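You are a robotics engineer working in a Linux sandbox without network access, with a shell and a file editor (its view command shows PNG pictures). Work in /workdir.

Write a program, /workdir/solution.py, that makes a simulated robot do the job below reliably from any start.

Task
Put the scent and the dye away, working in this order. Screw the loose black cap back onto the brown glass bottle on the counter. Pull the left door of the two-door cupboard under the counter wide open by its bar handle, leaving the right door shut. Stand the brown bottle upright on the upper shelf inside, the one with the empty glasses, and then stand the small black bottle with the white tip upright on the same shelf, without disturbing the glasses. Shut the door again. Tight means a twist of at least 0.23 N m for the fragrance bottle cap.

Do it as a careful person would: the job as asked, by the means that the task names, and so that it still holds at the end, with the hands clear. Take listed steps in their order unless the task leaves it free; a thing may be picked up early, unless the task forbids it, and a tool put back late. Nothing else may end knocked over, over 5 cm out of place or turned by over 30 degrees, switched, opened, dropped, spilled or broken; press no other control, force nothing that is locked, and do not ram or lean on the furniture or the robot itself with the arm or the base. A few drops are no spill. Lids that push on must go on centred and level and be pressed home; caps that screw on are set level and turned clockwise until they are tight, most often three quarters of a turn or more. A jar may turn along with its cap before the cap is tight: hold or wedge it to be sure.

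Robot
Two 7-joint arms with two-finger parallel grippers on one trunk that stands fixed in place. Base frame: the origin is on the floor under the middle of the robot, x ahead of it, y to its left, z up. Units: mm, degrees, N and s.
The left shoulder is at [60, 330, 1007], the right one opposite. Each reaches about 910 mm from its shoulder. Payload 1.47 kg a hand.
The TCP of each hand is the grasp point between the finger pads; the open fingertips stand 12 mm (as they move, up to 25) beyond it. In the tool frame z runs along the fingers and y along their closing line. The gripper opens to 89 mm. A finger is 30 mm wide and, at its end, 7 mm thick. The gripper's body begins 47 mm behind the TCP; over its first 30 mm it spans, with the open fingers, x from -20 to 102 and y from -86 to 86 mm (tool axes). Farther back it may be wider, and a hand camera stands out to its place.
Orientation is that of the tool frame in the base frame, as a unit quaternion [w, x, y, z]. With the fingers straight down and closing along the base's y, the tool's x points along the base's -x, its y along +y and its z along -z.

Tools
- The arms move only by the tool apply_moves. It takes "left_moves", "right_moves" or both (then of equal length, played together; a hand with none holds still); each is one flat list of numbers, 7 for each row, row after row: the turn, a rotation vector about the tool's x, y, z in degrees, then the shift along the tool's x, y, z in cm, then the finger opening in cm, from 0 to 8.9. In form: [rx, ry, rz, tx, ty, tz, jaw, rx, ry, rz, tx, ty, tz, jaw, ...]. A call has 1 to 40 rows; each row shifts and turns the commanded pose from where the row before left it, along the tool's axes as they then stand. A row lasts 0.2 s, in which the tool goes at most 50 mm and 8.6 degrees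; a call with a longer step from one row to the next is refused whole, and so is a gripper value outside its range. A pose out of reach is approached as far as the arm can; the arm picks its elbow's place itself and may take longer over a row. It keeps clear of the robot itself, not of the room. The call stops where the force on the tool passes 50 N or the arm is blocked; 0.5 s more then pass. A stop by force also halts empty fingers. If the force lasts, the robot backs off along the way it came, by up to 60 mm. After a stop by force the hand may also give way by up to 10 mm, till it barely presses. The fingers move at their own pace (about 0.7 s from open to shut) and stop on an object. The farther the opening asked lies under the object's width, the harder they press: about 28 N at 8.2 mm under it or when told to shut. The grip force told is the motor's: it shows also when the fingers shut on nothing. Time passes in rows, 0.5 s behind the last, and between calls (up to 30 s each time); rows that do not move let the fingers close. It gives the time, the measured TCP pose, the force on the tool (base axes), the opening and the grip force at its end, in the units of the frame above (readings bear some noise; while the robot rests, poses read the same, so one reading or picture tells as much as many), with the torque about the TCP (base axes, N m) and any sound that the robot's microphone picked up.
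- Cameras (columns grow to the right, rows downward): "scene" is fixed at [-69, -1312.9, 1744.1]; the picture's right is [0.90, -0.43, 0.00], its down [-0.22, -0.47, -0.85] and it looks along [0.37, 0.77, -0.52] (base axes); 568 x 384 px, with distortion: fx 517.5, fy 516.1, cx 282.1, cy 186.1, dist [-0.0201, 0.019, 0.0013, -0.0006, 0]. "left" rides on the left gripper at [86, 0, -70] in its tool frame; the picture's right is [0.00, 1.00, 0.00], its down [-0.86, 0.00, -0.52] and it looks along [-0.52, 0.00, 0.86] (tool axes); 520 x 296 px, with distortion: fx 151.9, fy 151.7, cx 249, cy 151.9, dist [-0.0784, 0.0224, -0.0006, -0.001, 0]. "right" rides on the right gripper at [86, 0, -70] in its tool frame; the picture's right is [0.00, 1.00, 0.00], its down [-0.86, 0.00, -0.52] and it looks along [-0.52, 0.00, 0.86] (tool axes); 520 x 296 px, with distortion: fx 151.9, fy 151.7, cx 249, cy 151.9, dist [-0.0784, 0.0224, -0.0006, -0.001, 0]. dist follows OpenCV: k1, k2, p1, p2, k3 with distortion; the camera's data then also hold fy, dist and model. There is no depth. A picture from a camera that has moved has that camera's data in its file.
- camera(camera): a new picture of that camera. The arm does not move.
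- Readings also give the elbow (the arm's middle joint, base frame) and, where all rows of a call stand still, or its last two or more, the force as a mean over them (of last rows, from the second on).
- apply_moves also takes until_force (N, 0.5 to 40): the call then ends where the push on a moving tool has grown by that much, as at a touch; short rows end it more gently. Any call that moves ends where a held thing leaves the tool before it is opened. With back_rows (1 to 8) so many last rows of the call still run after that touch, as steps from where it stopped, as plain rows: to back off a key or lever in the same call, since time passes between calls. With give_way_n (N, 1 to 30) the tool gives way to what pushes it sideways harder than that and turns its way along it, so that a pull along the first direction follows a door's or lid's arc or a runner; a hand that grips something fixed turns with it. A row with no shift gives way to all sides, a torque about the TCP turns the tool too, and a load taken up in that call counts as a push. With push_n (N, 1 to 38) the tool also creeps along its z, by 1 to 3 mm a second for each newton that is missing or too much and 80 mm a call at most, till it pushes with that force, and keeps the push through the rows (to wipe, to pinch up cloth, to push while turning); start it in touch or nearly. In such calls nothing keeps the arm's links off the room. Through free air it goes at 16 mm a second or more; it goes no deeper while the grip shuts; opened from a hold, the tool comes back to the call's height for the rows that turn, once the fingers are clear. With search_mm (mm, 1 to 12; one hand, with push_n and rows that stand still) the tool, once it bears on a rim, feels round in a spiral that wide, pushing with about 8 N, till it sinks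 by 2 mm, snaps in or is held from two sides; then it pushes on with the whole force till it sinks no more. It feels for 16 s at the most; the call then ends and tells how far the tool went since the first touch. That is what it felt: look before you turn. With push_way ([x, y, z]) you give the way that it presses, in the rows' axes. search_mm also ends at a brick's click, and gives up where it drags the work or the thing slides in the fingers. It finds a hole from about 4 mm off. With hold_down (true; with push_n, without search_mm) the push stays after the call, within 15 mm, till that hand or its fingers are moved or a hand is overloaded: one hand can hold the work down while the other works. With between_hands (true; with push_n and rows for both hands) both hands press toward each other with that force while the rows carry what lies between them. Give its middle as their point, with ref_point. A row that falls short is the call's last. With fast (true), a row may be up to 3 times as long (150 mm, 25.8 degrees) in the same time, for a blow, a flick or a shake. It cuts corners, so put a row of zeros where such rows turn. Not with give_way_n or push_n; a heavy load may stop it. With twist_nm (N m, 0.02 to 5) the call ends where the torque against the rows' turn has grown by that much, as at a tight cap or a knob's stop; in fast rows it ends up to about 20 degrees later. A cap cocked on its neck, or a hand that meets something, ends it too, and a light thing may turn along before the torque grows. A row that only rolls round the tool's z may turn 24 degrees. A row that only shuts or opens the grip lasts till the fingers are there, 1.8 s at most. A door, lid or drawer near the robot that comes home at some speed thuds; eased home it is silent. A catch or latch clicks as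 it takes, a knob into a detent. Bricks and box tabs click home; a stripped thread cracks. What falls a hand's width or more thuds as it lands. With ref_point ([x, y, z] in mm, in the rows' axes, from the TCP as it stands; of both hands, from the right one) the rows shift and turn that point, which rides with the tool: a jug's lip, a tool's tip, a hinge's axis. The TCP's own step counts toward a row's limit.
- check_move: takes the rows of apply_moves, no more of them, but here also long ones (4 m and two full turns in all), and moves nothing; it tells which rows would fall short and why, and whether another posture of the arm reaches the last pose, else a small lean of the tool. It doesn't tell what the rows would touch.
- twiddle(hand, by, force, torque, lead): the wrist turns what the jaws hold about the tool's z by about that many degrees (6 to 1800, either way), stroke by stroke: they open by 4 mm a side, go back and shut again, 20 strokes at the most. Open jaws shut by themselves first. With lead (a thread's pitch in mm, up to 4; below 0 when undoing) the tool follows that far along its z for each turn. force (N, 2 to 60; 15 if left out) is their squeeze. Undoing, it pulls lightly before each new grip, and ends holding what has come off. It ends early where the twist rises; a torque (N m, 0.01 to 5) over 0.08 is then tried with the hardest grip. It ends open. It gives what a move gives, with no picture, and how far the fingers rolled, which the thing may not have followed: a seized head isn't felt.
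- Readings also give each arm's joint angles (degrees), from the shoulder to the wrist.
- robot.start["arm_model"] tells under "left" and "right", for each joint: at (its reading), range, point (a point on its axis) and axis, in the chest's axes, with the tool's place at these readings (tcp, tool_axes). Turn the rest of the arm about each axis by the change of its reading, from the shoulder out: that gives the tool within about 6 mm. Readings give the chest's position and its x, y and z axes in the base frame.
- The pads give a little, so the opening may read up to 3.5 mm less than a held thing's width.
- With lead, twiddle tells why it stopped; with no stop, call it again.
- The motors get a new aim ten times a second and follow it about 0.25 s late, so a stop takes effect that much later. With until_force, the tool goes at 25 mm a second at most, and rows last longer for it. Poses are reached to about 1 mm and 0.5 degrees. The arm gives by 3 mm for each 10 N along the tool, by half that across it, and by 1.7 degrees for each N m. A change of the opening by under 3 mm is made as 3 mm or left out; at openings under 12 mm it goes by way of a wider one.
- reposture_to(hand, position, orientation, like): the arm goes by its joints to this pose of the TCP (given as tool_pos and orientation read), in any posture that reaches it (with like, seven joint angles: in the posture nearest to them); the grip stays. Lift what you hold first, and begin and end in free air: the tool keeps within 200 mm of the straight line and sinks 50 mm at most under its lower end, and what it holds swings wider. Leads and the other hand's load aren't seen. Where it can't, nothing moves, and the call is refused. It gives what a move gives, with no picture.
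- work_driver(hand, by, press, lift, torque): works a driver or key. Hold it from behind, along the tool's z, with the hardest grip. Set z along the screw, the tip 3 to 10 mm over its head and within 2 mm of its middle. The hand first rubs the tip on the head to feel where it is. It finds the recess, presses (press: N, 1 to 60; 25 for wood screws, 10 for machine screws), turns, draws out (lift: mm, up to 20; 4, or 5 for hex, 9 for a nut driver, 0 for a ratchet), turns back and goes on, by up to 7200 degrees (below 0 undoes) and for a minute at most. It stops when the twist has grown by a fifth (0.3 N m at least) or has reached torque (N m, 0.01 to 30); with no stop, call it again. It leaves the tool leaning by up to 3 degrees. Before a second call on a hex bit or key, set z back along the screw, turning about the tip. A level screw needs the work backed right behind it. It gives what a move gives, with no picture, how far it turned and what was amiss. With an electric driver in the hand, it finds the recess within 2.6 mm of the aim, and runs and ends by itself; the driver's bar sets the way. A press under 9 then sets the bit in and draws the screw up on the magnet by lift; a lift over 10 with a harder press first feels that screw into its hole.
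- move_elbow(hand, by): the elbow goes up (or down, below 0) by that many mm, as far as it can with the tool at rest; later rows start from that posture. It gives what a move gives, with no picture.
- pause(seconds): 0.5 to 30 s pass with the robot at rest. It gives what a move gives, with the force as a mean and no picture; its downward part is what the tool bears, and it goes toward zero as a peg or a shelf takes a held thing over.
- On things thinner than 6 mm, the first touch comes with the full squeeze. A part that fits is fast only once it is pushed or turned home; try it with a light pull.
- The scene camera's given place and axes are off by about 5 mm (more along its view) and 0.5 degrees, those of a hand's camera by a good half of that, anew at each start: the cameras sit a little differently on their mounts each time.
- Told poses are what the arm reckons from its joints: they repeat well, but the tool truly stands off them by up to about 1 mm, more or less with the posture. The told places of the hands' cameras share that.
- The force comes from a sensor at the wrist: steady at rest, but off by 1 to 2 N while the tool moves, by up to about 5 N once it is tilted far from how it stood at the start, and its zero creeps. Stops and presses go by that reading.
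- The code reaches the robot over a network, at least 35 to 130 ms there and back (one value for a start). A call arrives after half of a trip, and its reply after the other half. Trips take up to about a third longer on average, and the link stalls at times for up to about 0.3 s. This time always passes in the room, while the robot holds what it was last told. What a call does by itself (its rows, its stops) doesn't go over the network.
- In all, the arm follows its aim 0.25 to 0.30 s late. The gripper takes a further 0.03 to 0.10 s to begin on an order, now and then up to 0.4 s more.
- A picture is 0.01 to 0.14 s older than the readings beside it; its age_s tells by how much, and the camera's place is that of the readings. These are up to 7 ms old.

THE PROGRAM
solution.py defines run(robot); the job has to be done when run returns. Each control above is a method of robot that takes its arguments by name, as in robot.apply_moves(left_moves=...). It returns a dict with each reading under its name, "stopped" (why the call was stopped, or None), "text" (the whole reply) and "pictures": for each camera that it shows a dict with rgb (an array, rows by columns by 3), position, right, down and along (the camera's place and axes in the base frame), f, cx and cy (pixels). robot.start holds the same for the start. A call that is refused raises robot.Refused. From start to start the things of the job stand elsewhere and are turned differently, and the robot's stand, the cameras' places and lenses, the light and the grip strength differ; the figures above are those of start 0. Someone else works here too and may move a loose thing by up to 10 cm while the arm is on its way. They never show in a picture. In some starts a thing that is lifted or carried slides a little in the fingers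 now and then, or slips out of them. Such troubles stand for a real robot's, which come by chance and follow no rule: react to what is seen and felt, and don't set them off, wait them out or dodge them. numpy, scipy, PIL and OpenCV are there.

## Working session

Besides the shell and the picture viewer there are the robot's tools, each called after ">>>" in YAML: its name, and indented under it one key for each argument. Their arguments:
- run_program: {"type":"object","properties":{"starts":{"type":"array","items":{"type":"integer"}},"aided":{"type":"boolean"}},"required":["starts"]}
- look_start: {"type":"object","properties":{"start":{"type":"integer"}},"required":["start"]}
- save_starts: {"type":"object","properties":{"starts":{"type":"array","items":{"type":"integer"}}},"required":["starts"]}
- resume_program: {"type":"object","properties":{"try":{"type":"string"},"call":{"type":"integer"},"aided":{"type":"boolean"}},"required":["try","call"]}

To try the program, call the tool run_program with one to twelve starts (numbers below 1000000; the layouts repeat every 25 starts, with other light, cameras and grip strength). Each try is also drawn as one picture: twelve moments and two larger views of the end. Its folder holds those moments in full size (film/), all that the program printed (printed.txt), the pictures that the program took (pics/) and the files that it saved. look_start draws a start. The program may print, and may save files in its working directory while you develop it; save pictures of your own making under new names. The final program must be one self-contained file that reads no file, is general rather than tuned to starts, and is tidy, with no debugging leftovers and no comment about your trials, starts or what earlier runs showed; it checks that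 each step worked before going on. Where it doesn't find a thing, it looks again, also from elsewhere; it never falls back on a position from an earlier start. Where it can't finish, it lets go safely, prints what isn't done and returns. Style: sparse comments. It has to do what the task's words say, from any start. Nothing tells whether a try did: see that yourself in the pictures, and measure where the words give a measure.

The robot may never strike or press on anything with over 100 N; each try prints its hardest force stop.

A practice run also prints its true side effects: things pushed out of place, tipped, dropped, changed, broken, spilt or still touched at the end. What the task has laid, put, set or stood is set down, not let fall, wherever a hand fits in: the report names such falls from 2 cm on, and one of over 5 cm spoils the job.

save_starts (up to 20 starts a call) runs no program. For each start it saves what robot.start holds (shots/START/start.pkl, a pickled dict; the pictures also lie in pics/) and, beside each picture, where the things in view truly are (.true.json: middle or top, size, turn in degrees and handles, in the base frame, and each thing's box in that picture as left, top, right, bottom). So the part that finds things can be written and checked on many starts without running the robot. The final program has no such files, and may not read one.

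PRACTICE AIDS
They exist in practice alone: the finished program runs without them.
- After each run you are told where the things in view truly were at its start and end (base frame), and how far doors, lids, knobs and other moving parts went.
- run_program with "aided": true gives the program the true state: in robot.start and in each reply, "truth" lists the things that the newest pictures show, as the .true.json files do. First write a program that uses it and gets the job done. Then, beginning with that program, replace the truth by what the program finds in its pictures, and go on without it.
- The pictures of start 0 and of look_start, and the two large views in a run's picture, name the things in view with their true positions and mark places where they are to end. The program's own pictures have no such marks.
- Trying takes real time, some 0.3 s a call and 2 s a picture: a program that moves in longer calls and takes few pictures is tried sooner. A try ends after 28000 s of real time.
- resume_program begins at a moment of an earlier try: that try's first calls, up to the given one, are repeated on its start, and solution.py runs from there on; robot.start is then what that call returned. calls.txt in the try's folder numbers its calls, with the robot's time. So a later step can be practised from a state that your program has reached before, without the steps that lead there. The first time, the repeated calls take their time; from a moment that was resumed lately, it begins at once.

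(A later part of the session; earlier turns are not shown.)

```bash
cd /workdir; cat dev/src/e_work.py
```

```text
OTHER = {'left': 'right', 'right': 'left'}
JAW = {'bottle': 76., 'dye': 58., 'cap': 48.}
SAFE_LEAN = {'bottle': 17., 'dye': 11., 'cap': 30.}
BAR_JAW, DOOR_PLAY = 42., 2.
OVERLOOK = np.array([60., 0., -170.])  # the TCP from a point in the middle of the hand camera's picture
SIDE_PITCHES = (12, 20, 28, 36, 44)
Plan = namedtuple('Plan', 'cost hand tag path joints lead spaces travel')


class NoWay(Trouble):
    """No clear way was found for the arm."""


class Missing(Trouble):
    """A thing was not found."""


def raised(pose, by):
    return pose[0] + by * UP, pose[1]


def backed(pose, by):
    return pose[0] - by * pose[1][:, 2], pose[1]


def chain(poses, counts):
    """The poses with so many steps from each to the next."""
    return poses[:1] + [pose for a, b, n in zip(poses, poses[1:], counts) for pose in between(a, b, n)]


def grasp(name, foot, yaw, pitch):
    R = aim(yaw, pitch)
    if name == 'cap':
        return foot + 3.5 * UP + 15 * R[2, 0] * (UP + rot_z(yaw)[:, 0]) - 24.5 * R[:, 2], R
    return foot + (SIZE[name][1] - 38 if pitch > 60 else .4 * SIZE[name][1]) * UP, R


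def held(name, pitch):
    """A thing as the load of a hand that has grasped it at this pitch."""
    p, R = grasp(name, np.zeros(3), 0, pitch)
    return Load(name, -R.T @ p, R.T @ UP)


def farthest(pitch):
    """How far from its shoulder a hand works on the counter at this pitch."""
    return 910 - 2.6 * pitch


def way_in(pose):
    """From above down to a grasp on the counter, in six poses."""
    before = backed(pose, 80)
    return chain([raised(before, max(HOVER - before[0][2], 0)), before, pose], (3, 2))


class Workplace:
    """What is known of the room, and the ways of looking, reaching, taking and setting down in it."""

    def __init__(self, robot):
        self.body = Body(robot)
        self.cupboard, self.door, self.clutter = None, 0., []
        self.things, self.load = {}, dict.fromkeys(HANDS)
        self.loose, self.left_at, self.handled = ['bottle', 'dye', 'cap'], {}, None
        self.views, self.setbacks, self.trouble = [], 0, None

    def view(self, camera, pictures=None):
        pictures = pictures or self.body.robot.camera(camera=camera)['pictures']
        balls = []
        for hand in HANDS:
            p, R = self.body.pose(hand)
            space = Space(self.body.arms[hand], self.body.width(hand), [], load=self.load[hand])
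            own = np.vstack([space.hand, [(0, y, -64, 24) for y in range(-40, 41, 10)]])
            balls += [space.balls(self.body.joints(hand))[:space.first_palm], np.c_[p + own[:, :3] @ R.T, own[:, 3]]]
        return View(pictures[camera], np.vstack(balls))

    def standing(self):
        carried = [load.name for load in self.load.values() if load]
        return [name for name in self.loose if name not in carried]

    def survey(self, pictures=None):
        """Find the counter and what stands on it with all cameras, from other places too where need be."""
        views = [self.view(camera, pictures) for camera in ('scene', *HANDS)]
        for hand, ahead in ((None, 0), ('right', 420), ('left', 420), ('right', 600), ('left', 600)):
            if hand and self.cupboard:
                self.attempt(self.hover, hand, ahead)
            elif hand:
                self.body.rows(hand, [[0, 0, 15 if ahead < 500 else -15, 0, 0, 0]] * 2)
            if hand:
                views += [self.view(hand), self.view('scene')]
            self.cupboard = self.cupboard or find_cupboard(views)
            if self.cupboard:
                things = find_things(views, self.cupboard, self.standing())
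                self.things.update(things)
                if len(things) == len(self.standing()):
                    break
        if not self.cupboard:
            raise Trouble('the counter was not found')
        if not self.views:
            self.views, self.clutter = views, find_clutter(views, self.cupboard, things)
        for name in set(self.standing()) - set(things):
            self.things.pop(name, None)

    def where(self, name):
        if name not in self.things:
            raise Missing(f'the {name} was not found')
        return self.things[name]

    def look(self, hand, wanted, again=True):
        """Update the things from a hand's camera; tells whether all still stand about where they were thought."""
        view, still = self.view(hand), True
        if view.at[2] > HOVER and not self.door:
            self.views.append(view)
        for name, fits in view.sightings(self.standing(), self.cupboard, self.things).items():
            old, ends = self.things.get(name), np.array([25 * CIRCLE, 25 * CIRCLE + SIZE[name][1] * UP])
            fits = [foot for fit, foot in fits if fit > CHANCE_FIT[name] + .12 and np.linalg.norm(foot - view.at) < 520
                    and (old is None or np.linalg.norm(foot - old) < 135)
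                    and (name == wanted or view.shows(foot + ends))]
            if name == wanted == 'cap' and not fits:  # in a glare it looks light, but its outline shows
                off, share = view.find_upright(name, old, (14, 14, 1))
                fits = [old + off * (1, 1, 0)] if share > CHANCE_FIT[name] + .1 else []
            if fits:
                foot, clear = fits[0], True
                if name != 'cap' and (name == wanted or view.tells_apart(foot, old)):
                    play = 14 if name == wanted else 26
                    off, share = view.find_upright(self.shape(name), foot, (play, play, 1))
                    clear = share > CLEAR_OUTLINE
                    foot = foot + off * (1, 1, 0) * clear
                moved = view.tells_apart(foot, old) and (clear or name == wanted)
                if moved or name == wanted:
                    self.things[name] = foot
                still &= not moved
            elif name == wanted and again:
                pose = self.body.pose(hand)
                self.go(hand, [raised(backed(pose, 50), 20)])
                still &= self.look(hand, wanted, False)
                self.go(hand, [pose])
                break
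            elif name == wanted:
                raise Trouble(f'the {name} is not where it was')
        return still

    def space(self, hand, jaw, touch=(), load=None, door=None, roof=False, other=None):
        """The room as this arm meets it; its fingers may touch the things named."""
        blocks = self.cupboard.blocks() + self.clutter
        for angle in {self.door, max(self.door - DOOR_PLAY, 0)} if door is None else [door]:
            blocks += self.cupboard.door_blocks(angle, touch)
        for name, foot in self.things.items():
            if not (load and load.name == name):
                margin = 0 if name in touch else 5
                blocks += [post(foot, radius + margin, height, name in touch) for radius, height in BULK[name]]
        if roof:
            blocks.append(self.cupboard.box(TOP_U, TOP_V, (TOP, TOP + 100)))
        if other is None:
            other = self.balls(OTHER[hand])
        return Space(self.body.arms[hand], jaw, blocks, other, load)

    def balls(self, hand):
        space = Space(self.body.arms[hand], self.body.width(hand), [], load=self.load[hand])
        return space.balls(self.body.joints(hand))

    def plans(self, hand, candidates, spaces, travel):
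        """Ranked plans for candidates of the form (extra cost, tag, tool path)."""
        if not candidates:
            return []
        extra, tags, paths = zip(*candidates)
        return [Plan(cost, hand, tags[i], paths[i], joints, lead, spaces, travel)
                for cost, i, joints, lead in options(spaces, paths, extra, self.body.joints(hand), travel)]

    def approach(self, plans, purpose):
        """Bring the hand to the beginning of the best plan that has a clear way to it."""
        plans = sorted(plans, key=lambda plan: plan.cost + RNG.normal(0, .25 * self.setbacks))
        for plan in plans[:2] + [plan for plan in plans[2:] if plan.lead][:6] + plans[2:40:10]:
            if plan.lead:
                if not rehearse(plan.travel, self.body.joints(plan.hand), plan.lead):
                    continue
                if self.lead_in(plan) and self.arrived(plan):
                    return plan
            for _ in range(3):
                way = route(plan.travel, self.body.joints(plan.hand), plan.joints[0])
                if way is None:
                    break
                if self.body.follow(plan.hand, way, plan.travel):
                    self.go(plan.hand, plan.path[:1], 45)
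                    if self.arrived(plan):
                        return plan
        raise NoWay(f'no way was found {purpose}')

    def lead_in(self, plan):
        """Run along the plan's lead piece by piece, as long as the rest is clear from the arm's true posture."""
        poses = thinned([self.body.pose(plan.hand)] + plan.lead)
        for piece in np.array_split(range(len(poses)), (len(poses) + 6) // 7):
            if piece[0] and not rehearse(plan.travel, self.body.joints(plan.hand), poses[piece[0]:]):
                return False
            self.go(plan.hand, poses[piece[0]:piece[-1] + 1], 45)
        return True

    def arrived(self, plan):
        """Whether the plan can be run from the arm's true posture."""
        q = self.body.joints(plan.hand)
        as_planned = np.abs(q - plan.joints[0]).max() < np.radians(4.5)
        return self.body.reached(plan.hand, plan.path[0][0]) and (
            as_planned or len(drive(plan.spaces, *stacked([plan.path]), q[None])[0]) > 0)

    def go(self, hand, poses, step=30., **how):
        if self.body.move(hand, poses, step, **how):
            raise Trouble(f"the {hand} hand was stopped ({self.body.now['stopped']})")

    def reach_in(self, hand, poses):
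        """Bring the open fingers round a thing."""
        idle = self.body.force(hand)
        self.go(hand, poses, 22)
        if np.linalg.norm(self.body.force(hand) - idle) > 10:
            raise Trouble(f'the {hand} hand met something')

    def attempt(self, action, *arguments):
        try:
            action(*arguments)
            return True
        except (Trouble, ValueError, LookupError, cv2.error) as trouble:
            print(f'Trouble: {trouble}.')
            self.trouble = trouble
            return False

    def hover(self, hand, ahead):
        """Hold the hand high, so far from its shoulder toward the counter."""
        shoulder, space = self.body.arms[hand].shoulder, self.space(hand, 89, roof=True)
        to = rot_z(bearing(self.cupboard.at(100, -280, 0) - shoulder))[:, 0]
        candidates = [(0, None, [(shoulder + ahead * to + 170 * UP, aim(bearing(to), pitch, roll))])
                      for pitch in (60, 75) for roll in (0, 150, 180, 210)]
        self.body.jaw[hand] = 89.
        self.approach(self.plans(hand, candidates, [space], space), 'to look over the counter')

    def park(self, hand):
        """Put an idle hand out of the other's way."""
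        shoulder = self.body.arms[hand].shoulder
        spot = shoulder + (250, np.sign(shoulder[1]) * 40, 240)
        if np.linalg.norm(self.body.pose(hand)[0] - spot) > 110:
            space = self.space(hand, self.body.jaw[hand], roof=True)
            candidates = [(abs(shift) / 200, None, [(spot + (0, shift, 0), aim(yaw, pitch, roll))])
                          for shift in (-70, 0, 70) for yaw in (-40, 0, 40)
                          for pitch in (50, 70, 90) for roll in range(0, 360, 90)]
            self.approach(self.plans(hand, candidates, [space], space), f'to park the {hand} hand')

    def grasp_plans(self, hand, name, pitches, extra):
        """Plans to grasp a thing from all sides, tagged with their pitch; extra gives the cost of a pitch."""
        foot = self.where(name)
        toward = bearing(foot - self.body.arms[hand].shoulder)
        candidates = [(extra(pitch), pitch, way_in(grasp(name, foot, toward + turn, pitch)))
                      for pitch in pitches for turn in (range(-180, 180, 10) if pitch == 90 else range(-80, 81, 10))]
        spaces = [self.space(hand, JAW[name])] * 4 + [self.space(hand, JAW[name], [name])] * 2
        return self.plans(hand, candidates, spaces, self.space(hand, JAW[name], roof=True))

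    def close_in(self, name, planner):
        """Go down to a thing by the best of the planner's plans, looking on the way; gives that plan."""
        for _ in range(6):
            foot, plans = self.where(name), planner()
            for hand in {plan.hand for plan in plans}:
                self.body.jaw[hand] = JAW[name]
            plan = self.approach(plans, f'to the {name}')
            if not self.look(plan.hand, name):
                continue
            if plan.path[5][1][2, 2] > -.8:
                self.go(plan.hand, [(p + self.things[name] - foot, R) for p, R in plan.path[3:4]])
                if not self.look(plan.hand, name):
                    self.go(plan.hand, plan.path[:1])
                    continue
            plan = plan._replace(path=[(p + self.things[name] - foot, R) for p, R in plan.path])
            self.reach_in(plan.hand, plan.path[5:6])
            return plan
        raise Trouble(f'the {name} kept moving')

    def shut_on(self, hand, name):
        self.handled, width = name, self.body.grip(hand, 0)
        if not -5 < width - 2 * SIZE[name][0] < 3:
            raise Trouble(f'the {name} was not gripped (opening {width} mm)')

    def shape(self, name):
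        return 'open bottle' if name == 'bottle' and 'cap' in self.loose else name

    def lift(self, hand, name):
        """Take the gripped thing as the hand's load, raise it a little and see that it has come along."""
        p, R = self.body.pose(hand)
        load = Load(name, R.T @ (self.things[name] - p) * (1, 0, 1), R.T @ UP)
        if name != 'cap':
            off, share = self.view(hand).find_upright(self.shape(name), p + R @ load.foot, (7, 7, 7))
            if share < CLEAR_OUTLINE:
                raise Trouble(f'the {name} sits badly in the fingers')
            load.seen_off = R.T @ off
        self.load[hand] = load
        del self.things[name]
        self.go(hand, [raised((p, R), CARRY)], 12)
        self.inspect(hand)
        if np.linalg.norm(load.foot - load.gripped[0]) > 12 or load.lean(R) > 9:
            raise Trouble(f'the {name} slid in the fingers')

    def holds(self, hand):
        return self.load[hand] is not None and self.body.width(hand) > 18

    def still_held(self, hand):
        if not self.holds(hand):
            raise Trouble(f'the {self.load[hand].name} slipped out of the fingers')

    def inspect(self, hand):
        """Look how the load sits in the fingers; tells whether that is still about as thought."""
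        load, (p, R) = self.load[hand], self.body.pose(hand)
        self.still_held(hand)
        if load.seen_off is None:
            return True

        def poses(slips):
            feet, ups = load.slid(slips)
            return p + (feet + load.seen_off) @ R.T, ups @ R.T

        limits = (-2, -14, -1, -2), (48, 34, 1, 2)
        slips, share = self.view(hand).fit_outline(self.shape(load.name), poses, *limits, 1500)
        foot, up = load.slid(slips)
        if share < CLEAR_OUTLINE or np.linalg.norm(foot - load.foot) < 5 and up @ load.up > np.cos(np.radians(3.5)):
            return True
        load.foot, load.up = foot, up
        return False

    def take(self, name, planner):
        hand = self.close_in(name, planner).hand
        self.shut_on(hand, name)
        self.lift(hand, name)
        return hand

    def setting_plans(self, hand, load, R, spots, turns, shelf=False):
        """Plans to set a load, now held at R, down at one of the spots (extra cost, foot), turned by one of turns."""
        candidates, R = [], load.levelled(R)
        for extra, foot in spots:
            for turn in turns:
                down = foot - rot_z(turn) @ R @ load.foot, rot_z(turn) @ R
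                ahead = rot_z(bearing(down[1][:, 2]))[:, 0]
                for front in (80, 140) * shelf:
                    depth = (self.cupboard.local(foot)[0] + front) / (ahead @ rot_z(self.cupboard.yaw)[:, 0])
                    entry = down[0] + 40 * UP - min(depth, 290) * ahead, down[1]
                    stops = [entry, raised(down, 30), down, backed(down, 70), raised(entry, 20)]
                    candidates.append((extra, foot, chain(stops, (5, 1, 2, 4))))
                if not shelf:
                    candidates.append((extra, foot, [raised(down, CARRY)] + way_in(down)[::-1]))
        loaded, free = self.space(hand, 2 * SIZE[load.name][0], load=load), self.space(hand, JAW[load.name])
        return self.plans(hand, candidates, [loaded] * (6 if shelf else 1) + [free] * (7 if shelf else 6), loaded)

    def set_down(self, hand, planner):
        """Carry the hand's load to its place, lower it till it stands, let go, draw back and see it stand."""
        load = self.load[hand]
        for _ in range(4):
            plan = self.approach(planner(), f'to set the {load.name} down')
            if self.inspect(hand):
                break
        else:
            raise Trouble(f'the {load.name} keeps sliding')
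        down = int(np.argmin([p[2] for p, _ in plan.path]))
        if down > 1:
            self.go(hand, [plan.path[down - 1]], 35)
        foot = self.stand_up(hand, plan.tag[2])
        self.body.grip(hand, JAW[load.name])
        self.load[hand], self.things[load.name] = None, foot
        stands = load.name == 'cap'
        for pose in (backed(self.body.pose(hand), 70), plan.path[-1]):
            self.go(hand, [pose])
            stands = stands or self.view(hand).find_upright(self.shape(load.name), foot, (10, 10, 5))[1] > CLEAR_OUTLINE
        if not stands:
            self.left_at[load.name] = self.things.pop(load.name)
            raise Trouble(f'the {load.name} is not seen standing')

    def stand_up(self, hand, ground):
        """Lower the load till it touches the ground, righting it where it has tilted; gives its foot."""
        load = self.load[hand]
        for tries_left in (3, 2, 1, 0):
            p, R = self.body.pose(hand)
            touched = self.body.shift(hand, (ground - 20 - (p + R @ load.foot)[2]) * UP, 4, until_force=4.)
            self.inspect(hand)
            p, R = self.body.pose(hand)
            foot = np.r_[(p + R @ load.foot)[:2], ground]
            if not touched or (p + R @ load.foot)[2] > ground + 30:
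                raise Trouble(f'the {load.name} found no ground')
            if load.lean(R) < 5.5 or not tries_left:
                break
            ways = [[raised((p, R), 8), (foot + 14 * UP - M @ load.foot, M), (foot - M @ load.foot, M)]
                    for M in (load.levelled(R, share) for share in (1, .6, .3))]
            ways = [way for way in ways if rehearse(self.space(hand, JAW[load.name]), self.body.joints(hand), way)]
            if not ways:
                break
            self.go(hand, ways[0][:2], 15)
        if load.lean(R) > SAFE_LEAN[load.name]:
            raise Trouble(f'the {load.name} leans too far to stand')
        return foot

    def spots(self, name, merit, also=()):
        """The best free places on the counter as (cost, foot); merit gives the cost of places for the purpose."""
        grid = self.cupboard.at(np.arange(TOP_U[0] + 45, 200, 15.)[:, None], np.arange(-690, 200, 20.), TOP)
        feet = np.vstack([*grid, *also])
        cost = merit(feet) + self.crowding(name, feet)
        best = []
        for i in np.argsort(cost):
            if len(best) < 8 and all(np.linalg.norm(feet[i] - foot) > 35 for _, foot in best):
                best.append((cost[i], feet[i]))
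        return best

    def crowding(self, name, feet):
        others = [post(foot, *SIZE[other]) for other, foot in self.things.items() if other != name]
        room = distance_to(feet + 5 * UP, others + self.clutter + [self.cupboard.box((588, 600), TOP_V, (0, 2000))])
        return 3 * ramp(room, 135, 60) + 20 * (room < 50) + ramp(self.cupboard.local(feet)[:, 0] - TOP_U[0], 65, 15)

    def reach_of(self, hand, feet):
        return np.linalg.norm((feet - self.body.arms[hand].shoulder)[..., :2], axis=-1)

    def least_reach(self, feet):
        return np.min([self.reach_of(hand, feet) for hand in HANDS], 0)

    def put_on_counter(self, hand, merit, also=(), turns=range(-60, 61, 10)):
        load, R = self.load[hand], self.body.pose(hand)[1]
        spots = self.spots(load.name, merit, also)
        self.set_down(hand, lambda: self.setting_plans(hand, load, R, spots, turns))

    def put_down(self, hand):
        """Put the load on the counter, right below if there is room."""
        p, R = self.body.pose(hand)
        below = np.r_[(p + R @ self.load[hand].foot)[:2], TOP]
        limit = farthest(np.degrees(np.arctan2(-R[2, 2], np.hypot(*R[:2, 2]))))

        def merit(feet):
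            way = np.linalg.norm(feet - below, axis=-1)
            return way / 200 + (way > 1) * (4 + 6 * ramp(self.reach_of(hand, feet), limit - 70, limit))

        self.put_on_counter(hand, merit, [below] if self.cupboard.bears(below, 24) else [])

    def fetch(self, name, merit):
        """Bring a thing to a better place on the counter, with whichever hand can."""
        old = self.where(name)

        def elsewhere(feet):
            return merit(feet) + 2 * (np.linalg.norm(feet - old, axis=-1) < 25)

        spot = self.spots(name, elsewhere)[0][1]
        hands = [hand for hand in HANDS if max(self.reach_of(hand, np.array([spot, old]))) < 890]
        pitches = (90, 76, 62) if name == 'cap' else (*SIDE_PITCHES, 90)

        def fitting(hand):
            far = self.reach_of(hand, spot)
            return lambda pitch: 5 * (far > farthest(pitch)) + (name == 'cap') * (90 - pitch) / 50

        def planner():
            return [plan for hand in hands for plan in self.grasp_plans(hand, name, pitches, fitting(hand))]

        self.put_on_counter(self.take(name, planner), elsewhere)

    def make_room(self):
        """Move one of the things that stand close together to a free place."""
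        for name in (name for name in ('dye', 'bottle', 'cap') if name in self.standing() and name in self.things):
            foot = self.things[name]

            def merit(feet):
                return np.linalg.norm(feet - foot, axis=-1) / 400 + 6 * ramp(self.least_reach(feet), 640, 720)

            if any(0 < np.linalg.norm(other - foot) < 125 for other in self.things.values()):
                if self.attempt(self.fetch, name, merit):
                    break
                self.clear_hands()

    def by_either_hand(self, place, name, planner):
        """Approach by the plans of the nearer hand, or else of the other."""
        for hand in sorted(HANDS, key=lambda hand: self.reach_of(hand, place)):
            self.park(OTHER[hand])
            plans = planner(hand)
            if plans:
                self.body.jaw[hand] = JAW[name]
                return self.approach(plans, f'to the {name}')
        raise NoWay(f'no way was found to the {name}')

    def overlook(self, name, place, pitches):
        """A view of the place from a hand at one of the pitches, the first if it can."""
        def planner(hand):
            space = self.space(hand, JAW[name], roof=True)
            axes = [(.75 * rank, aim(yaw, pitch)) for rank, pitch in enumerate(pitches) for yaw in range(0, 360, 15)]
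            return self.plans(hand, [(extra, None, [(np.r_[place[:2], TOP] + R @ OVERLOOK, R)]) for extra, R in axes],
                              [space], space)

        return self.view(self.by_either_hand(place, name, planner).hand)

    def see_lie(self, name, place):
        """Look down on a thing that may have fallen near the place; gives its middle and up direction, or None."""
        for _ in range(3):
            view = self.overlook(name, place, (59, 45, 30))
            lie = view.find_lie(name, self.shape(name), place, self.cupboard, self.things)
            if lie is None or np.linalg.norm((lie[0] - place)[:2]) < 30:
                break
            place = lie[0]
        if lie and name == 'cap' and lie[1][2]:
            foot = np.r_[lie[0][:2], TOP]
            return lie[0], -UP if self.overlook(name, foot, (82, 34)).shows_hollow(foot) else UP
        return lie

    def tipping_plans(self, hand, name, middle, up):
        """Plans to grip a fallen thing for a quarter turn about the closing line; the tag is the side that comes up."""
        if name != 'cap':
            middle, offset = middle - 8 * up, (0, 0, SIZE[name][0] * 1.5 - 38)
            grips = [(abs(pitch - 114) / 15, bearing(up), pitch) for pitch in range(84, 135, 10)]
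        elif up[2]:
            offset, grips = (4.5, 0, -22), [(0, yaw, 100) for yaw in range(0, 360, 15)]
        else:
            offset, grips = (9, 0, -18), [(turn / 30, bearing(up) + turn, 100) for turn in (0, 180)]
        candidates = [(extra, rot_z(yaw)[:, 0], way_in((middle + aim(yaw, pitch) @ offset, aim(yaw, pitch))))
                      for extra, yaw, pitch in grips]
        return self.plans(hand, candidates, [self.space(hand, JAW[name])] * 6, self.space(hand, JAW[name], roof=True))

    def tip(self, name, middle, up):
        """Give a fallen thing a quarter turn and set it down where the hand has room; gives its new up direction."""
        plan = self.by_either_hand(middle, name, lambda hand: self.tipping_plans(hand, name, middle, up))
        hand, rising = plan.hand, plan.tag
        self.reach_in(hand, plan.path[3::2])
        self.shut_on(hand, name)
        p, R = self.body.pose(hand)
        foot = middle - rising * (SIZE[name][0] if up[2] else SIZE[name][1] / 2)
        self.load[hand] = Load(name, R.T @ (foot - p) * (1, 0, 1), R.T @ rising)
        self.go(hand, [raised((p, R), CARRY + 20 * (name != 'cap'))], 12)

        def merit(feet):
            inward = self.cupboard.local(feet)[:, 0] - TOP_U[0]
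            way = np.linalg.norm(feet - middle, axis=-1)
            return np.abs(self.reach_of(hand, feet) - 590) / 80 + 4 * (inward > 65) + way / 600

        self.put_on_counter(hand, merit, turns=range(-180, 180, 15))
        return self.body.pose(hand)[1] @ R.T @ up

    def right(self, name):
        """Find a thing that may have fallen, and turn it till it stands upright."""
        places = [place for place in (self.things.pop(name, None), self.left_at[name]) if place is not None]
        expected = places[0]
        for _ in range(7):
            middle, up = next(filter(None, (self.see_lie(name, place) for place in places)), (None, None))
            if middle is None:
                raise Missing(f'the {name} was not found')
            self.left_at[name] = middle
            if up[2] > 0:
                self.things[name] = np.r_[middle[:2], TOP]
                return
            if name == 'cap' and self.least_reach(middle) > 660:
                self.things[name] = np.r_[middle[:2], TOP]
                self.fetch(name, lambda feet: np.abs(self.least_reach(feet) - 590) / 80)
            else:
                alike = name == 'cap' and not up[2]  # the ends of a lying cap look alike from above
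                expected = self.tip(name, middle, -up if alike and up @ expected < 0 else up)
            places = [self.things.pop(name)]
        raise Trouble(f'the {name} could not be stood up')
```

```bash
cd /workdir; cat dev/src/f_job.py
```

```text
# Above the bottle's foot: the cap's lower edge on the rim and in the neck, and the TCP that grips the cap.
RIM, SEATED, CAP_GRIP = 100., 90., 115.
TWIST, STROKE, THREAD = .33, 70., 310.
DOOR_DOUBT, TRIES = 6., 7
# Ways to work the door: the tool's turn off the door's normal, the share of the door's turn that it follows,
# its roll, its first and last pitch, and where it touches.
Pull = namedtuple('Pull', 'skew follow roll first last z share')
Push = namedtuple('Push', 'skew follow roll first last v')


def rolled(pose, by):
    return pose[0], pose[1] @ rot_z(by)


def eased(first, last, count):
    return first + (last - first) * (1 - np.cos(np.linspace(0, np.pi, count))) / 2


class Job(Workplace):
    """The steps of the task; each raises Trouble where it cannot be sure that it worked."""

    def __init__(self, robot):
        super().__init__(robot)
        self.screwer, self.centred, self.doubtful = None, False, set()

    def centring_plans(self, hand, name):
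        """Plans to grip a thing from above twice, the second time crosswise."""
        candidates = []
        for yaw in range(0, 360, 15):
            for turn in (-90, 90):
                pose = grasp(name, self.where(name), yaw, 90)
                last = rolled(pose, turn)
                way_out = chain([pose, last, raised(last, HOVER - pose[0][2])], (6, 2))
                candidates.append((0, turn, way_in(pose) + way_out[1:]))
        spaces = [self.space(hand, JAW[name])] * 4 + [self.space(hand, JAW[name], [name])] * 10
        return self.plans(hand, candidates, spaces, self.space(hand, JAW[name], roof=True))

    def centre(self, hand, name):
        """Push a thing onto the tool's axis with two crosswise grips, which tells its place exactly; ends gripping."""
        plan = self.close_in(name, lambda: self.centring_plans(hand, name))
        self.shut_on(hand, name)
        first = self.body.pose(hand)
        self.body.grip(hand, JAW[name])
        self.roll(hand, plan.tag)
        self.shut_on(hand, name)
        second = self.body.pose(hand)
        across = np.array([first[1][:2, 1], second[1][:2, 1]])
        self.things[name] = np.r_[np.linalg.solve(across, (across * [first[0][:2], second[0][:2]]).sum(1)), TOP]

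    def roll(self, hand, by, pace=22., **feel):
        count = int(abs(by) / pace) + 1
        stopped = self.body.rows(hand, [[0, 0, by / count, 0, 0, 0]] * count, **feel)
        if stopped and not feel:
            raise Trouble(f'the {hand} hand was stopped ({stopped})')
        return stopped

    def let_go(self, hand, jaw, height):
        self.body.grip(hand, jaw)
        p, R = self.body.pose(hand)
        self.go(hand, [(np.r_[p[:2], height], R)])

    def arrange(self):
        """Bring bottle and cap to where the screwing hand can work on them from above."""
        hand = self.screwer
        helper, bottle, cap = OTHER[hand], self.where('bottle'), self.where('cap')

        def for_bottle(feet):
            near, far = self.reach_of(hand, feet), self.reach_of(helper, feet)
            return (6 * ramp(near, 630, 680) + 3 * ramp(near, 480, 380) + 2.5 * ramp(far, 800, 870) + far / 1000
                    + np.linalg.norm(feet - bottle, axis=-1) / 800)

        def for_cap(feet):
            return 6 * ramp(self.reach_of(hand, feet), 615, 680) + np.linalg.norm(feet - cap, axis=-1) / 400

        self.park(helper)
        gain = for_bottle(bottle) + self.crowding('bottle', bottle[None])[0] - self.spots('bottle', for_bottle)[0][0]
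        if gain > 1.5 or not self.cupboard.bears(bottle, 30) or not self.centring_plans(hand, 'bottle'):
            self.fetch('bottle', for_bottle)
        self.park(helper)
        if not self.centring_plans(hand, 'cap'):
            self.fetch('cap', for_cap)
        self.park(helper)

    def centre_bottle(self):
        self.centre(self.screwer, 'bottle')
        self.let_go(self.screwer, JAW['bottle'], HOVER + 10)
        self.centred = True

    def see_unmoved(self):
        foot = self.where('bottle')
        if not self.look(self.screwer, 'bottle'):
            raise Trouble('things have been moved')
        self.things['bottle'] = foot

    def threading_plans(self, hand, load):
        """Plans to bring the cap over the neck, wind the wrist back (by the tag) and turn the cap in."""
        foot, R = self.where('bottle'), self.body.pose(hand)[1]

        def on_neck(yaw, height):
            return foot + height * UP - aim(yaw, 90) @ load.foot, aim(yaw, 90)

        candidates = []
        for turn in range(-180, 180, 20):
            for back in np.linspace(0, THREAD, 11):
                yaw = bearing(R[:, 0]) + turn
                rolls = np.r_[np.linspace(0, back, 10), np.linspace(back, back - THREAD, 11)[1:]]
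                path = [on_neck(yaw, RIM + 30)] + [on_neck(yaw + roll, SEATED) for roll in rolls]
                candidates.append((abs(turn) / 90, back, path))
        return self.plans(hand, candidates, [self.space(hand, JAW['cap'], ['bottle'])] * 21,
                          self.space(hand, JAW['cap'], load=load))

    def take_cap(self):
        hand = self.screwer = min(HANDS, key=lambda hand: self.reach_of(hand, self.where('cap')))
        self.arrange()
        self.centre_bottle()
        foot = self.things['bottle']
        self.centre(hand, 'cap')
        if self.things['bottle'] is not foot:
            raise Trouble('the bottle has been moved')
        pose, cap = self.body.pose(hand), self.things['cap']
        self.lift(hand, 'cap')
        self.load[hand].foot = pose[1].T @ (cap - pose[0])
        self.go(hand, [raised(pose, RIM + 30)])

    def start_cap(self):
        """Set the cap level on the neck and turn it in as far as the loose bottle stays put."""
        if 'cap' not in self.loose:
            return
        lost = self.screwer and 'cap' not in self.things  # then it may lie on the neck
        if lost:
            self.centre_bottle()
            self.body.jaw[self.screwer] = JAW['cap']
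        else:
            self.take_cap()
        hand = self.screwer
        load = self.load[hand] or held('cap', 90)
        plan = self.approach(self.threading_plans(hand, load), 'to the neck')
        self.see_unmoved()
        base = raised(plan.path[1], -SEATED)
        self.go(hand, [raised(base, RIM + 14)], 15)
        self.body.rest()
        idle = self.body.force(hand), self.body.torque(hand)
        if lost:
            self.go(hand, [raised(base, SEATED + 2)], 15)
            self.shut_on(hand, 'cap')
            self.load[hand] = load
            self.go(hand, [raised(base, SEATED + 7)])
            self.body.rest()
        self.seat(hand, *base, idle)
        self.load[hand] = None
        self.loose.remove('cap')
        self.things['bottle'] = np.r_[self.body.pose(hand)[0][:2], TOP]
        self.let_go(hand, JAW['cap'], plan.path[1][0][2])
        self.roll(hand, -plan.tag)
        self.shut_on(hand, 'cap')
        self.roll(hand, THREAD, 14, push_n=9.)
        self.things['bottle'] = np.r_[self.body.pose(hand)[0][:2], TOP]
        self.let_go(hand, JAW['cap'], HOVER + 10)

    def seat(self, hand, base, R, idle):
        """Lower the cap till a light pull finds it in the neck. On the rim, the torque tells where the neck is."""
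        def lower():
            self.still_held(hand)
            bears_bottle = idle[0][2] - self.body.force(hand)[2] > .7
            height = self.body.pose(hand)[0][2] - base[2]
            touched = self.body.shift(hand, (SEATED - 14 - height) * UP, 2.2, until_force=3.)
            self.still_held(hand)
            return touched, bears_bottle

        places = base[:2] + np.mgrid[-4:4:.1, -4:4:.1].reshape(2, -1).T
        doubt = np.linalg.norm(places - base[:2], axis=1) / .7
        for _ in range(16):
            touched, bears_bottle = lower()
            if not touched:
                break
            if bears_bottle:
                return
            self.body.rows(hand, [[0, 0, 0, 0, 0, 3]] + [[0] * 6] * 4)
            push, turn = self.body.force(hand)[2] - idle[0][2], self.body.torque(hand) - idle[1]
            if push > 1.5:
                off = self.body.pose(hand)[0][:2] - places
                apart = np.linalg.norm(off, axis=1, keepdims=True)
                side = np.array([turn[1], -turn[0]]) * 100 / push
                doubt += np.minimum(((off / (apart + .1) - side) ** 2).sum(1), 3) + 2 * ramp(apart[:, 0], .55, .25)
                chance = np.exp(doubt.min() - doubt)
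                step = chance @ places / chance.sum() - self.body.pose(hand)[0][:2]
                self.body.rows(hand, [[0, 0, 0, 0, 0, -6], [0] * 6, [0, 0, 0, *(np.r_[step, 0] @ R)]] + [[0] * 6] * 4)
        self.go(hand, [(base + (RIM + 14) * UP, R)])
        self.body.rest()
        if not all(lower()):
            self.go(hand, [(base + (RIM + 30) * UP, R)])
            raise Trouble('the cap did not sink onto the neck')

    def holding_plans(self, hand, foot, other, grips):
        """Plans to hold the bottle at foot from the side, under the other hand."""
        candidates = []
        for yaw, pitch, height in grips:
            pose = foot + height * UP, aim(yaw, pitch)
            stops = [raised(backed(pose, 170), 110), backed(pose, 110), pose]
            candidates.append((0, (yaw, pitch, height), chain(stops, (3, 3))))
        spaces = [self.space(hand, JAW['bottle'], ['bottle'], other=other)] * 7
        return self.plans(hand, candidates, spaces, self.space(hand, JAW['bottle'], roof=True, other=other))

    def meeting(self, foot, load=None):
        """A grip for the helping hand on the bottle at foot, and plans for the screwing hand's strokes beside it."""
        hand, helper = self.screwer, OTHER[self.screwer]
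        arm, top = self.body.arms[hand], foot + CAP_GRIP * UP
        bare = Space(arm, 0, [])
        over = arm.solve(self.body.joints(hand), top, self.body.pose(hand)[1], 10)[0]
        toward = bearing(foot - self.body.arms[helper].shoulder)
        grips = [(toward + turn, pitch, height)
                 for turn in range(-70, 71, 10) for pitch in (3, 8, 13, 18) for height in (32, 42)]
        tried = set()
        for hold in self.holding_plans(helper, foot, bare.balls(over)[:bare.first_palm], grips):
            if hold.tag not in tried and len(tried) < 8:
                tried.add(hold.tag)
                other = Space(self.body.arms[helper], JAW['bottle'], []).balls(hold.joints[-1])
                candidates = [(0, None, [(top + 50 * UP * (not load), aim(yaw, 90))] +
                               [(top, aim(yaw - turn, 90)) for turn in np.linspace(0, STROKE, 6)])
                              for yaw in hold.tag[0] + STROKE / 2 + np.arange(-30, 31, 15)]
                strokes = self.plans(hand, candidates, [self.space(hand, 38, ['bottle'], other=other)] * 7,
                                     self.space(hand, JAW['cap'], load=load))
                if strokes:
                    return hold.tag, strokes
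        return None, []

    def tighten_cap(self):
        """Hold the bottle with the other hand and turn the cap tight; out of that hand's reach, bring it nearer."""
        hand, helper = self.screwer, OTHER[self.screwer]
        if not self.centred:
            self.centre_bottle()
        foot = home = self.where('bottle')
        grip, strokes = self.meeting(foot)
        if grip:
            self.body.jaw[hand] = 38.
            self.down_to_cap(strokes)
        else:
            self.lift_by_cap(hand)
            shoulder = self.body.arms[helper].shoulder
            for distance in (840, 790, 720, 640):
                share = min(distance / self.reach_of(helper, home), 1)
                foot = np.r_[(shoulder + (home - shoulder) * share)[:2], TOP + CARRY]
                grip, strokes = self.meeting(foot, self.load[hand])
                if grip:
                    break
            self.approach(strokes, 'to the other hand')
        self.body.jaw[helper] = JAW['bottle']
        hold = self.approach(self.holding_plans(helper, foot, self.balls(hand), [grip]), 'to hold the bottle')
        self.reach_in(helper, hold.path[3::3])
        self.shut_on(helper, 'bottle')
        try:
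            self.turn_tight(hand)
        finally:
            self.body.grip(helper, JAW['bottle'])
            self.go(helper, hold.path[3::-3])
            if self.load[hand]:
                self.put_down(hand)
            else:
                self.let_go(hand, 38, HOVER + 10)

    def down_to_cap(self, plans):
        plan = self.approach(plans, 'to the cap')
        self.see_unmoved()
        self.reach_in(plan.hand, plan.path[1:2])

    def lift_by_cap(self, hand):
        top = self.where('bottle') + CAP_GRIP * UP
        candidates = [(0, None, [(top + 55 * UP, aim(yaw, 90)), (top, aim(yaw, 90))]) for yaw in range(0, 360, 15)]
        self.body.jaw[hand] = JAW['cap']
        space = self.space(hand, JAW['cap'], ['bottle'])
        self.down_to_cap(self.plans(hand, candidates, [space] * 2, space))
        self.shut_on(hand, 'cap')
        self.lift(hand, 'bottle')

    def turn_tight(self, hand):
        """Turn by strokes till the cap resists, then by small steps till it bears the twist; ends gripping it."""
        self.body.rest()
        idle, start = self.body.torque(hand)[2], self.body.pose(hand)[1]
        for _ in range(12):
            self.shut_on(hand, 'cap')
            stopped = self.roll(hand, STROKE - 24, 5, twist_nm=.18)
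            if stopped or self.body.torque(hand)[2] - idle > .12:
                for _ in range(8):
                    self.body.rows(hand, [[0, 0, 3, 0, 0, 0]] + [[0] * 6] * 3)
                    if self.body.torque(hand)[2] - idle > TWIST:
                        return
            self.body.grip(hand, 38)
            self.roll(hand, np.degrees(turn_between(self.body.pose(hand)[1], start) @ start[:, 2]))
        self.shut_on(hand, 'cap')
        raise Trouble('the cap does not get tight')

    def door_axes(self, door, way, pitch):
        return aim(self.cupboard.yaw + way.skew - way.follow * door, pitch, way.roll)

    def bar_pose(self, door, pull, pitch):
        R = self.door_axes(door, pull, pitch)
        return self.cupboard.at(BAR_U, BAR_V, pull.z, door) - 6 * R[:, 2], R

    def pulling_plans(self, hand, end):
        """Plans to pull the door by its bar to the angle end, with a steeper grip from some share of the way on."""
        pulls = [Pull(0, 1, roll, first, last, 819, share) for first in (24, 33, 42) for last in (45, 60, 75, 88)
                 for roll in (0, 180) for share in (.2, .4)]
        pulls += [Pull(skew, follow, roll, first, last, 765, .4) for skew in range(-45, 46, 15)
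                  for follow in (0, .3, .6, 1) for first, last in ((20, 20), (40, 40), (40, 52)) for roll in (0, 180)]
        plans = []
        for share in (.2, .4):
            shares = np.r_[np.linspace(0, share, 4), share, share, np.linspace(share, 1, 7)]
            angles = self.door + (end - self.door) * shares
            candidates = []
            for pull in (pull for pull in pulls if pull.share == share):
                arc = [self.bar_pose(angle, pull, pitch) for angle, pitch in
                       zip(angles, np.interp(range(len(angles)), (3, 6), (pull.first, pull.last)))]
                candidates.append((0, pull, between(backed(arc[0], 165), arc[0], 3) + arc[1:] + [backed(arc[-1], 70)]))
            spaces = [self.space(hand, BAR_JAW, ['bar'], door=angle) for angle in (self.door, self.door, *angles, end)]
            plans += self.plans(hand, candidates, spaces, self.space(hand, BAR_JAW, roof=True))
        return plans

    def door_plans(self, planner, goal, jaw, ease=3.):
        """The plans of a hand that takes the door to the goal angle with ease, or else part of the way; and how far."""
        bar = self.cupboard.at(BAR_U, BAR_V, 0)
        hands = sorted(HANDS, key=lambda hand: self.reach_of(hand, bar) + 150 * (hand == 'left'))  # it swings left
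        for share in (1, .93, .75, .55, .35):
            for hand in hands:
                self.park(OTHER[hand])
                end = self.door + (goal - self.door) * share
                plans = planner(hand, end)
                if any(plan.cost < ease or share < .5 for plan in plans):
                    self.body.jaw[hand] = jaw
                    return plans, end
        raise NoWay('no way was found to move the door')

    def see_handles(self, hand):
        """Place the cupboard exactly by its handles; tells whether they were about where thought."""
        seen = find_handles(self.view(hand), self.cupboard)
        if seen is None:
            raise Trouble('the handles were not seen')
        shift, self.cupboard = np.linalg.norm(seen.hinge - self.cupboard.hinge), seen
        return shift < 12

    def feel_bar(self, hand):
        if not 7 < self.body.width(hand) < 17:
            raise Trouble('the bar is not in the fingers')

    def pull(self, hand, pull, end):
        """Grip the bar, which shows its place exactly, and take it round the hinge."""
        self.go(hand, [backed(self.bar_pose(self.door, pull, pull.first), 110)])
        for pitch, share in ((pull.first, pull.share), (pull.last, 1))[pull.first == pull.last:]:
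            self.go(hand, [self.bar_pose(self.door, pull, pitch)], 22)
            aimed = self.body.pose(hand)
            self.body.grip(hand, 0)
            self.feel_bar(hand)
            self.cupboard.hinge += (self.body.pose(hand)[0] - aimed[0]) @ aimed[1][:, 1] * aimed[1][:, 1] * (1, 1, 0)
            last = self.door + (end - self.door) * share
            free = min(last, self.cupboard.widest(8))
            arc = [self.bar_pose(angle, pull, pitch) for angle in eased(self.door, free, int(12 + 8 * share))]
            try:
                self.go(hand, arc, 45, aimed=aimed)
                if free < last:
                    self.body.move(hand, [self.bar_pose(last, pull, pitch)], 3, until_force=7.)
            finally:
                p, R = self.body.pose(hand)
                self.door = (bearing((BAR_U, BAR_V)) - bearing(self.cupboard.local(p + 6 * R[:, 2])) + 90) % 360 - 90
            self.feel_bar(hand)
            self.body.grip(hand, BAR_JAW)
        self.go(hand, [backed(self.body.pose(hand), 70)])

    def open_door(self):
        if not self.setbacks:
            self.cupboard = find_cupboard(self.views) or self.cupboard
        elif self.door and not isinstance(self.trouble, NoWay):
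            self.shut_door()  # its angle is in doubt
        for _ in range(8):
            goal = min(self.cupboard.widest(-6), 88)
            if self.door > goal - 7:
                return
            plans, end = self.door_plans(self.pulling_plans, goal, BAR_JAW, 3. if goal > 80 else 4.)
            plan = self.approach(plans, 'to the handle')
            if self.door or self.see_handles(plan.hand):
                self.pull(plan.hand, plan.tag, end)
        raise Trouble('the door did not open')

    def push_pose(self, door, push):
        """The pose in which the shut fingers' tips touch the door's face."""
        open_by = ramp(door, 5, 45)
        R = self.door_axes(door, push, push.last + (push.first - push.last) * open_by)
        inward = rot_z(self.cupboard.yaw - door)[:, 0]
        reach = max(inward @ R @ (x, y, tip_reach(0)) for x in (-15, 15) for y in (-7, 7))
        return self.cupboard.at(0, push.v, 790 + 60 * open_by, door) - reach * inward, R

    def pushing_plans(self, hand, end):
        pushes = [Push(skew, follow, roll, first, last, v) for skew in (-30, 0, 30) for follow in (.4, 1)
                  for roll in (0, 180) for first in (30, 50, 70, 88) for last in (15, 38) for v in (-200, -290)]
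        angles = np.r_[self.door + DOOR_DOUBT + 6, np.linspace(self.door, end, 10)]
        candidates = []
        for push in pushes:
            arc = [self.push_pose(angle, push) for angle in angles]
            candidates.append((0, push, arc + [backed(arc[-1], 90)]))
        travel = self.space(hand, 0, roof=True)
        travel.fixed += self.cupboard.door_blocks(self.door + DOOR_DOUBT)
        spaces = [self.space(hand, 0, ['door'], door=angle) for angle in (*angles[1:], end)]
        return self.plans(hand, candidates, [travel] + spaces, travel)

    def shut_door(self):
        """Push the door home with the fingertips, slowly at first and last, till it stands firm in its frame."""
        for _ in range(5):
            plans, end = self.door_plans(self.pushing_plans, 0, 0.)
            plan = self.approach(plans, 'to the door')
            hand, push = plan.hand, plan.tag
            self.body.grip(hand, 0)
            arc = [self.push_pose(angle, push) for angle in eased(self.door + DOOR_DOUBT + 6, max(end, 5), 36)]
            try:
                self.go(hand, arc)
            finally:
                tips = self.cupboard.local(backed(self.body.pose(hand), -25)[0])
                self.door = np.clip(-90 - bearing(tips), 1, 94)
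            home = self.push_pose(0, push)
            firm = not end and self.body.move(hand, [home, self.push_pose(-6, push)], 4, until_force=10.)
            if firm and self.cupboard.local(self.body.pose(hand)[0])[0] > self.cupboard.local(home[0])[0] - 9:
                self.door = 0.
            self.go(hand, [backed(self.body.pose(hand), 90)])
            if not self.door:
                return
        raise Trouble('the door did not shut')

    def shelving_plans(self, hand, load, R):
        def cost(u, v):  # the bottle leaves room for the dye
            return (load.name == 'bottle') * (.6 - abs(v + 215) / 170 + .3 * (u < 110)) + .2 * (u < 90)

        spots = [(cost(u, v), self.cupboard.at(u, v, SHELF)) for v in range(-115, -316, -40) for u in (75, 105, 135)]
        turns = self.cupboard.yaw - bearing(R[:, 2]) + np.arange(-45, 46, 9)
        return self.setting_plans(hand, load, R, spots, turns, True)

    def stowing_grasps(self, name, shelvings):
        """Grasp plans, rated also by how well the thing goes on from there along the shelving plans of their pitch."""
        rated = []
        hand = next(iter(shelvings.values()))[0].hand
        grasps = self.grasp_plans(hand, name, shelvings, lambda pitch: max(pitch - 24, 0) / 20)
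        for pitch, goals in shelvings.items():
            plans = [plan for plan in grasps if plan.tag == pitch]
            if plans:
                paths = [goals[i].path for i in RNG.integers(len(goals), size=3 * len(plans))]
                q = np.repeat([plan.joints[-1] for plan in plans], 3, 0)
                costs = onward_cost(goals[0].spaces, paths, q, goals[0].travel).reshape(-1, 3).min(1)
                apart = np.linalg.norm((q[::3, None] - [goal.joints[0] for goal in goals]) * JOINT_WEIGHT, axis=2)
                costs = np.minimum(costs, (apart * .7 + [goal.cost for goal in goals]).min(1))
                rated += [plan._replace(cost=plan.cost + cost) for plan, cost in zip(plans, costs)]
        return rated

    def stow(self, name):
        """Stand a thing on the upper shelf."""
        if name not in self.loose:
            return
        self.where(name)
        shelvings = {}
        for hand in sorted(HANDS, key=lambda hand: self.reach_of(hand, self.cupboard.at(0, -DOOR_WIDTH, 0))):
            if not shelvings:
                shelver = hand
                self.park(OTHER[hand])
                for pitch in SIDE_PITCHES:
                    plans = self.shelving_plans(hand, held(name, pitch), aim(0, pitch))
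                    if plans:
                        shelvings[pitch] = plans
        if not shelvings:
            raise NoWay('no way was found onto the shelf')

        def planner():
            return self.stowing_grasps(name, shelvings)

        if not planner():
            self.fetch(name, lambda feet: np.abs(self.reach_of(shelver, feet) - 680) / 60)
            self.park(OTHER[shelver])
        self.take(name, planner)
        self.set_down(shelver, lambda: self.shelving_plans(shelver, self.load[shelver], self.body.pose(shelver)[1]))
        self.loose.remove(name)

    def withdraw(self, hand):
        """Open an empty hand and draw it back into free air."""
        if self.body.jaw[hand] < 30:
            self.body.grip(hand, min(self.body.width(hand) + 25, 89))
        space, pose = self.space(hand, self.body.jaw[hand], [*self.things, 'bar', 'door']), self.body.pose(hand)
        if self.space(hand, self.body.jaw[hand], roof=True).gaps(self.body.joints(hand)).min() < 15:
            back, level = backed(pose, 75), pose[1][:, 2] * (1, 1, 0)
            ends = [raised(back, max(HOVER - back[0][2], 20)), (back[0] - 170 * level, back[1]), backed(pose, 120)]
            P, R = stacked([between(back, end, 6) for end in ends])
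            room = [space.hand_gap(*way).min() for way in zip(P, R)]
            self.go(hand, [back, ends[np.argmax(room + P[:, -1, 2] / 20)]], 20)

    def clear_hands(self):
        """Put down what the hands hold and draw them back."""
        for hand in sorted(HANDS, key=lambda hand: self.load[hand] is not None):
            for _ in range(3):
                if self.holds(hand):
                    self.attempt(self.put_down, hand)
            if self.holds(hand) and not self.body.shift(hand, -60 * UP, 4, until_force=4.):
                raise Trouble(f'the {self.load[hand].name} could not be put down')
            load, (p, R), self.load[hand] = self.load[hand], self.body.pose(hand), None
            self.withdraw(hand)
            if load:
                self.left_at[load.name] = p + R @ load.foot
                self.see_shelved(hand, load.name)

    def see_shelved(self, hand, name):
        """Count a thing as put away that left the fingers just over the shelf and stands there."""
        foot = self.left_at[name]
        if foot[2] < SHELF + 50 and self.cupboard.local(foot)[0] > 50:
            foot = np.r_[foot[:2], SHELF]
            off, share = self.view(hand).find_upright(name, foot, (30, 30, 3))
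            if share > CLEAR_OUTLINE + .1:
                self.things[name] = foot + off
                self.loose.remove(name)

    def recover(self):
        self.centred = False
        stuck = isinstance(self.trouble, NoWay)
        if not stuck:
            self.doubtful.add(self.handled)
        self.clear_hands()
        self.left_at.update(self.things)
        self.survey()
        if stuck:
            self.make_room()
        for name in self.standing():
            if name in self.left_at and (name in self.doubtful or name not in self.things):
                self.right(name)
                self.doubtful.discard(name)


def run(robot):
    job = Job(robot)
    steps = [('finding the things', lambda: job.survey(robot.start['pictures'])),
             ('setting the cap on', job.start_cap), ('tightening the cap', job.tighten_cap),
             ('opening the door', job.open_door), ('shelving the brown bottle', lambda: job.stow('bottle')),
             ('shelving the dye', lambda: job.stow('dye')), ('shutting the door', job.shut_door)]
    for number, (_, step) in enumerate(steps):
        for job.setbacks in range(TRIES):
            if job.attempt(step):
                break
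            if job.setbacks == TRIES - 1 or not job.cupboard:
                if job.cupboard:
                    job.attempt(job.clear_hands)
                print('Not done: ' + ', '.join(name for name, _ in steps[number:]) + '.')
                return
            for _ in range(4):
                if job.attempt(job.recover) or isinstance(job.trouble, Missing):
                    break
    print('Done.')
```

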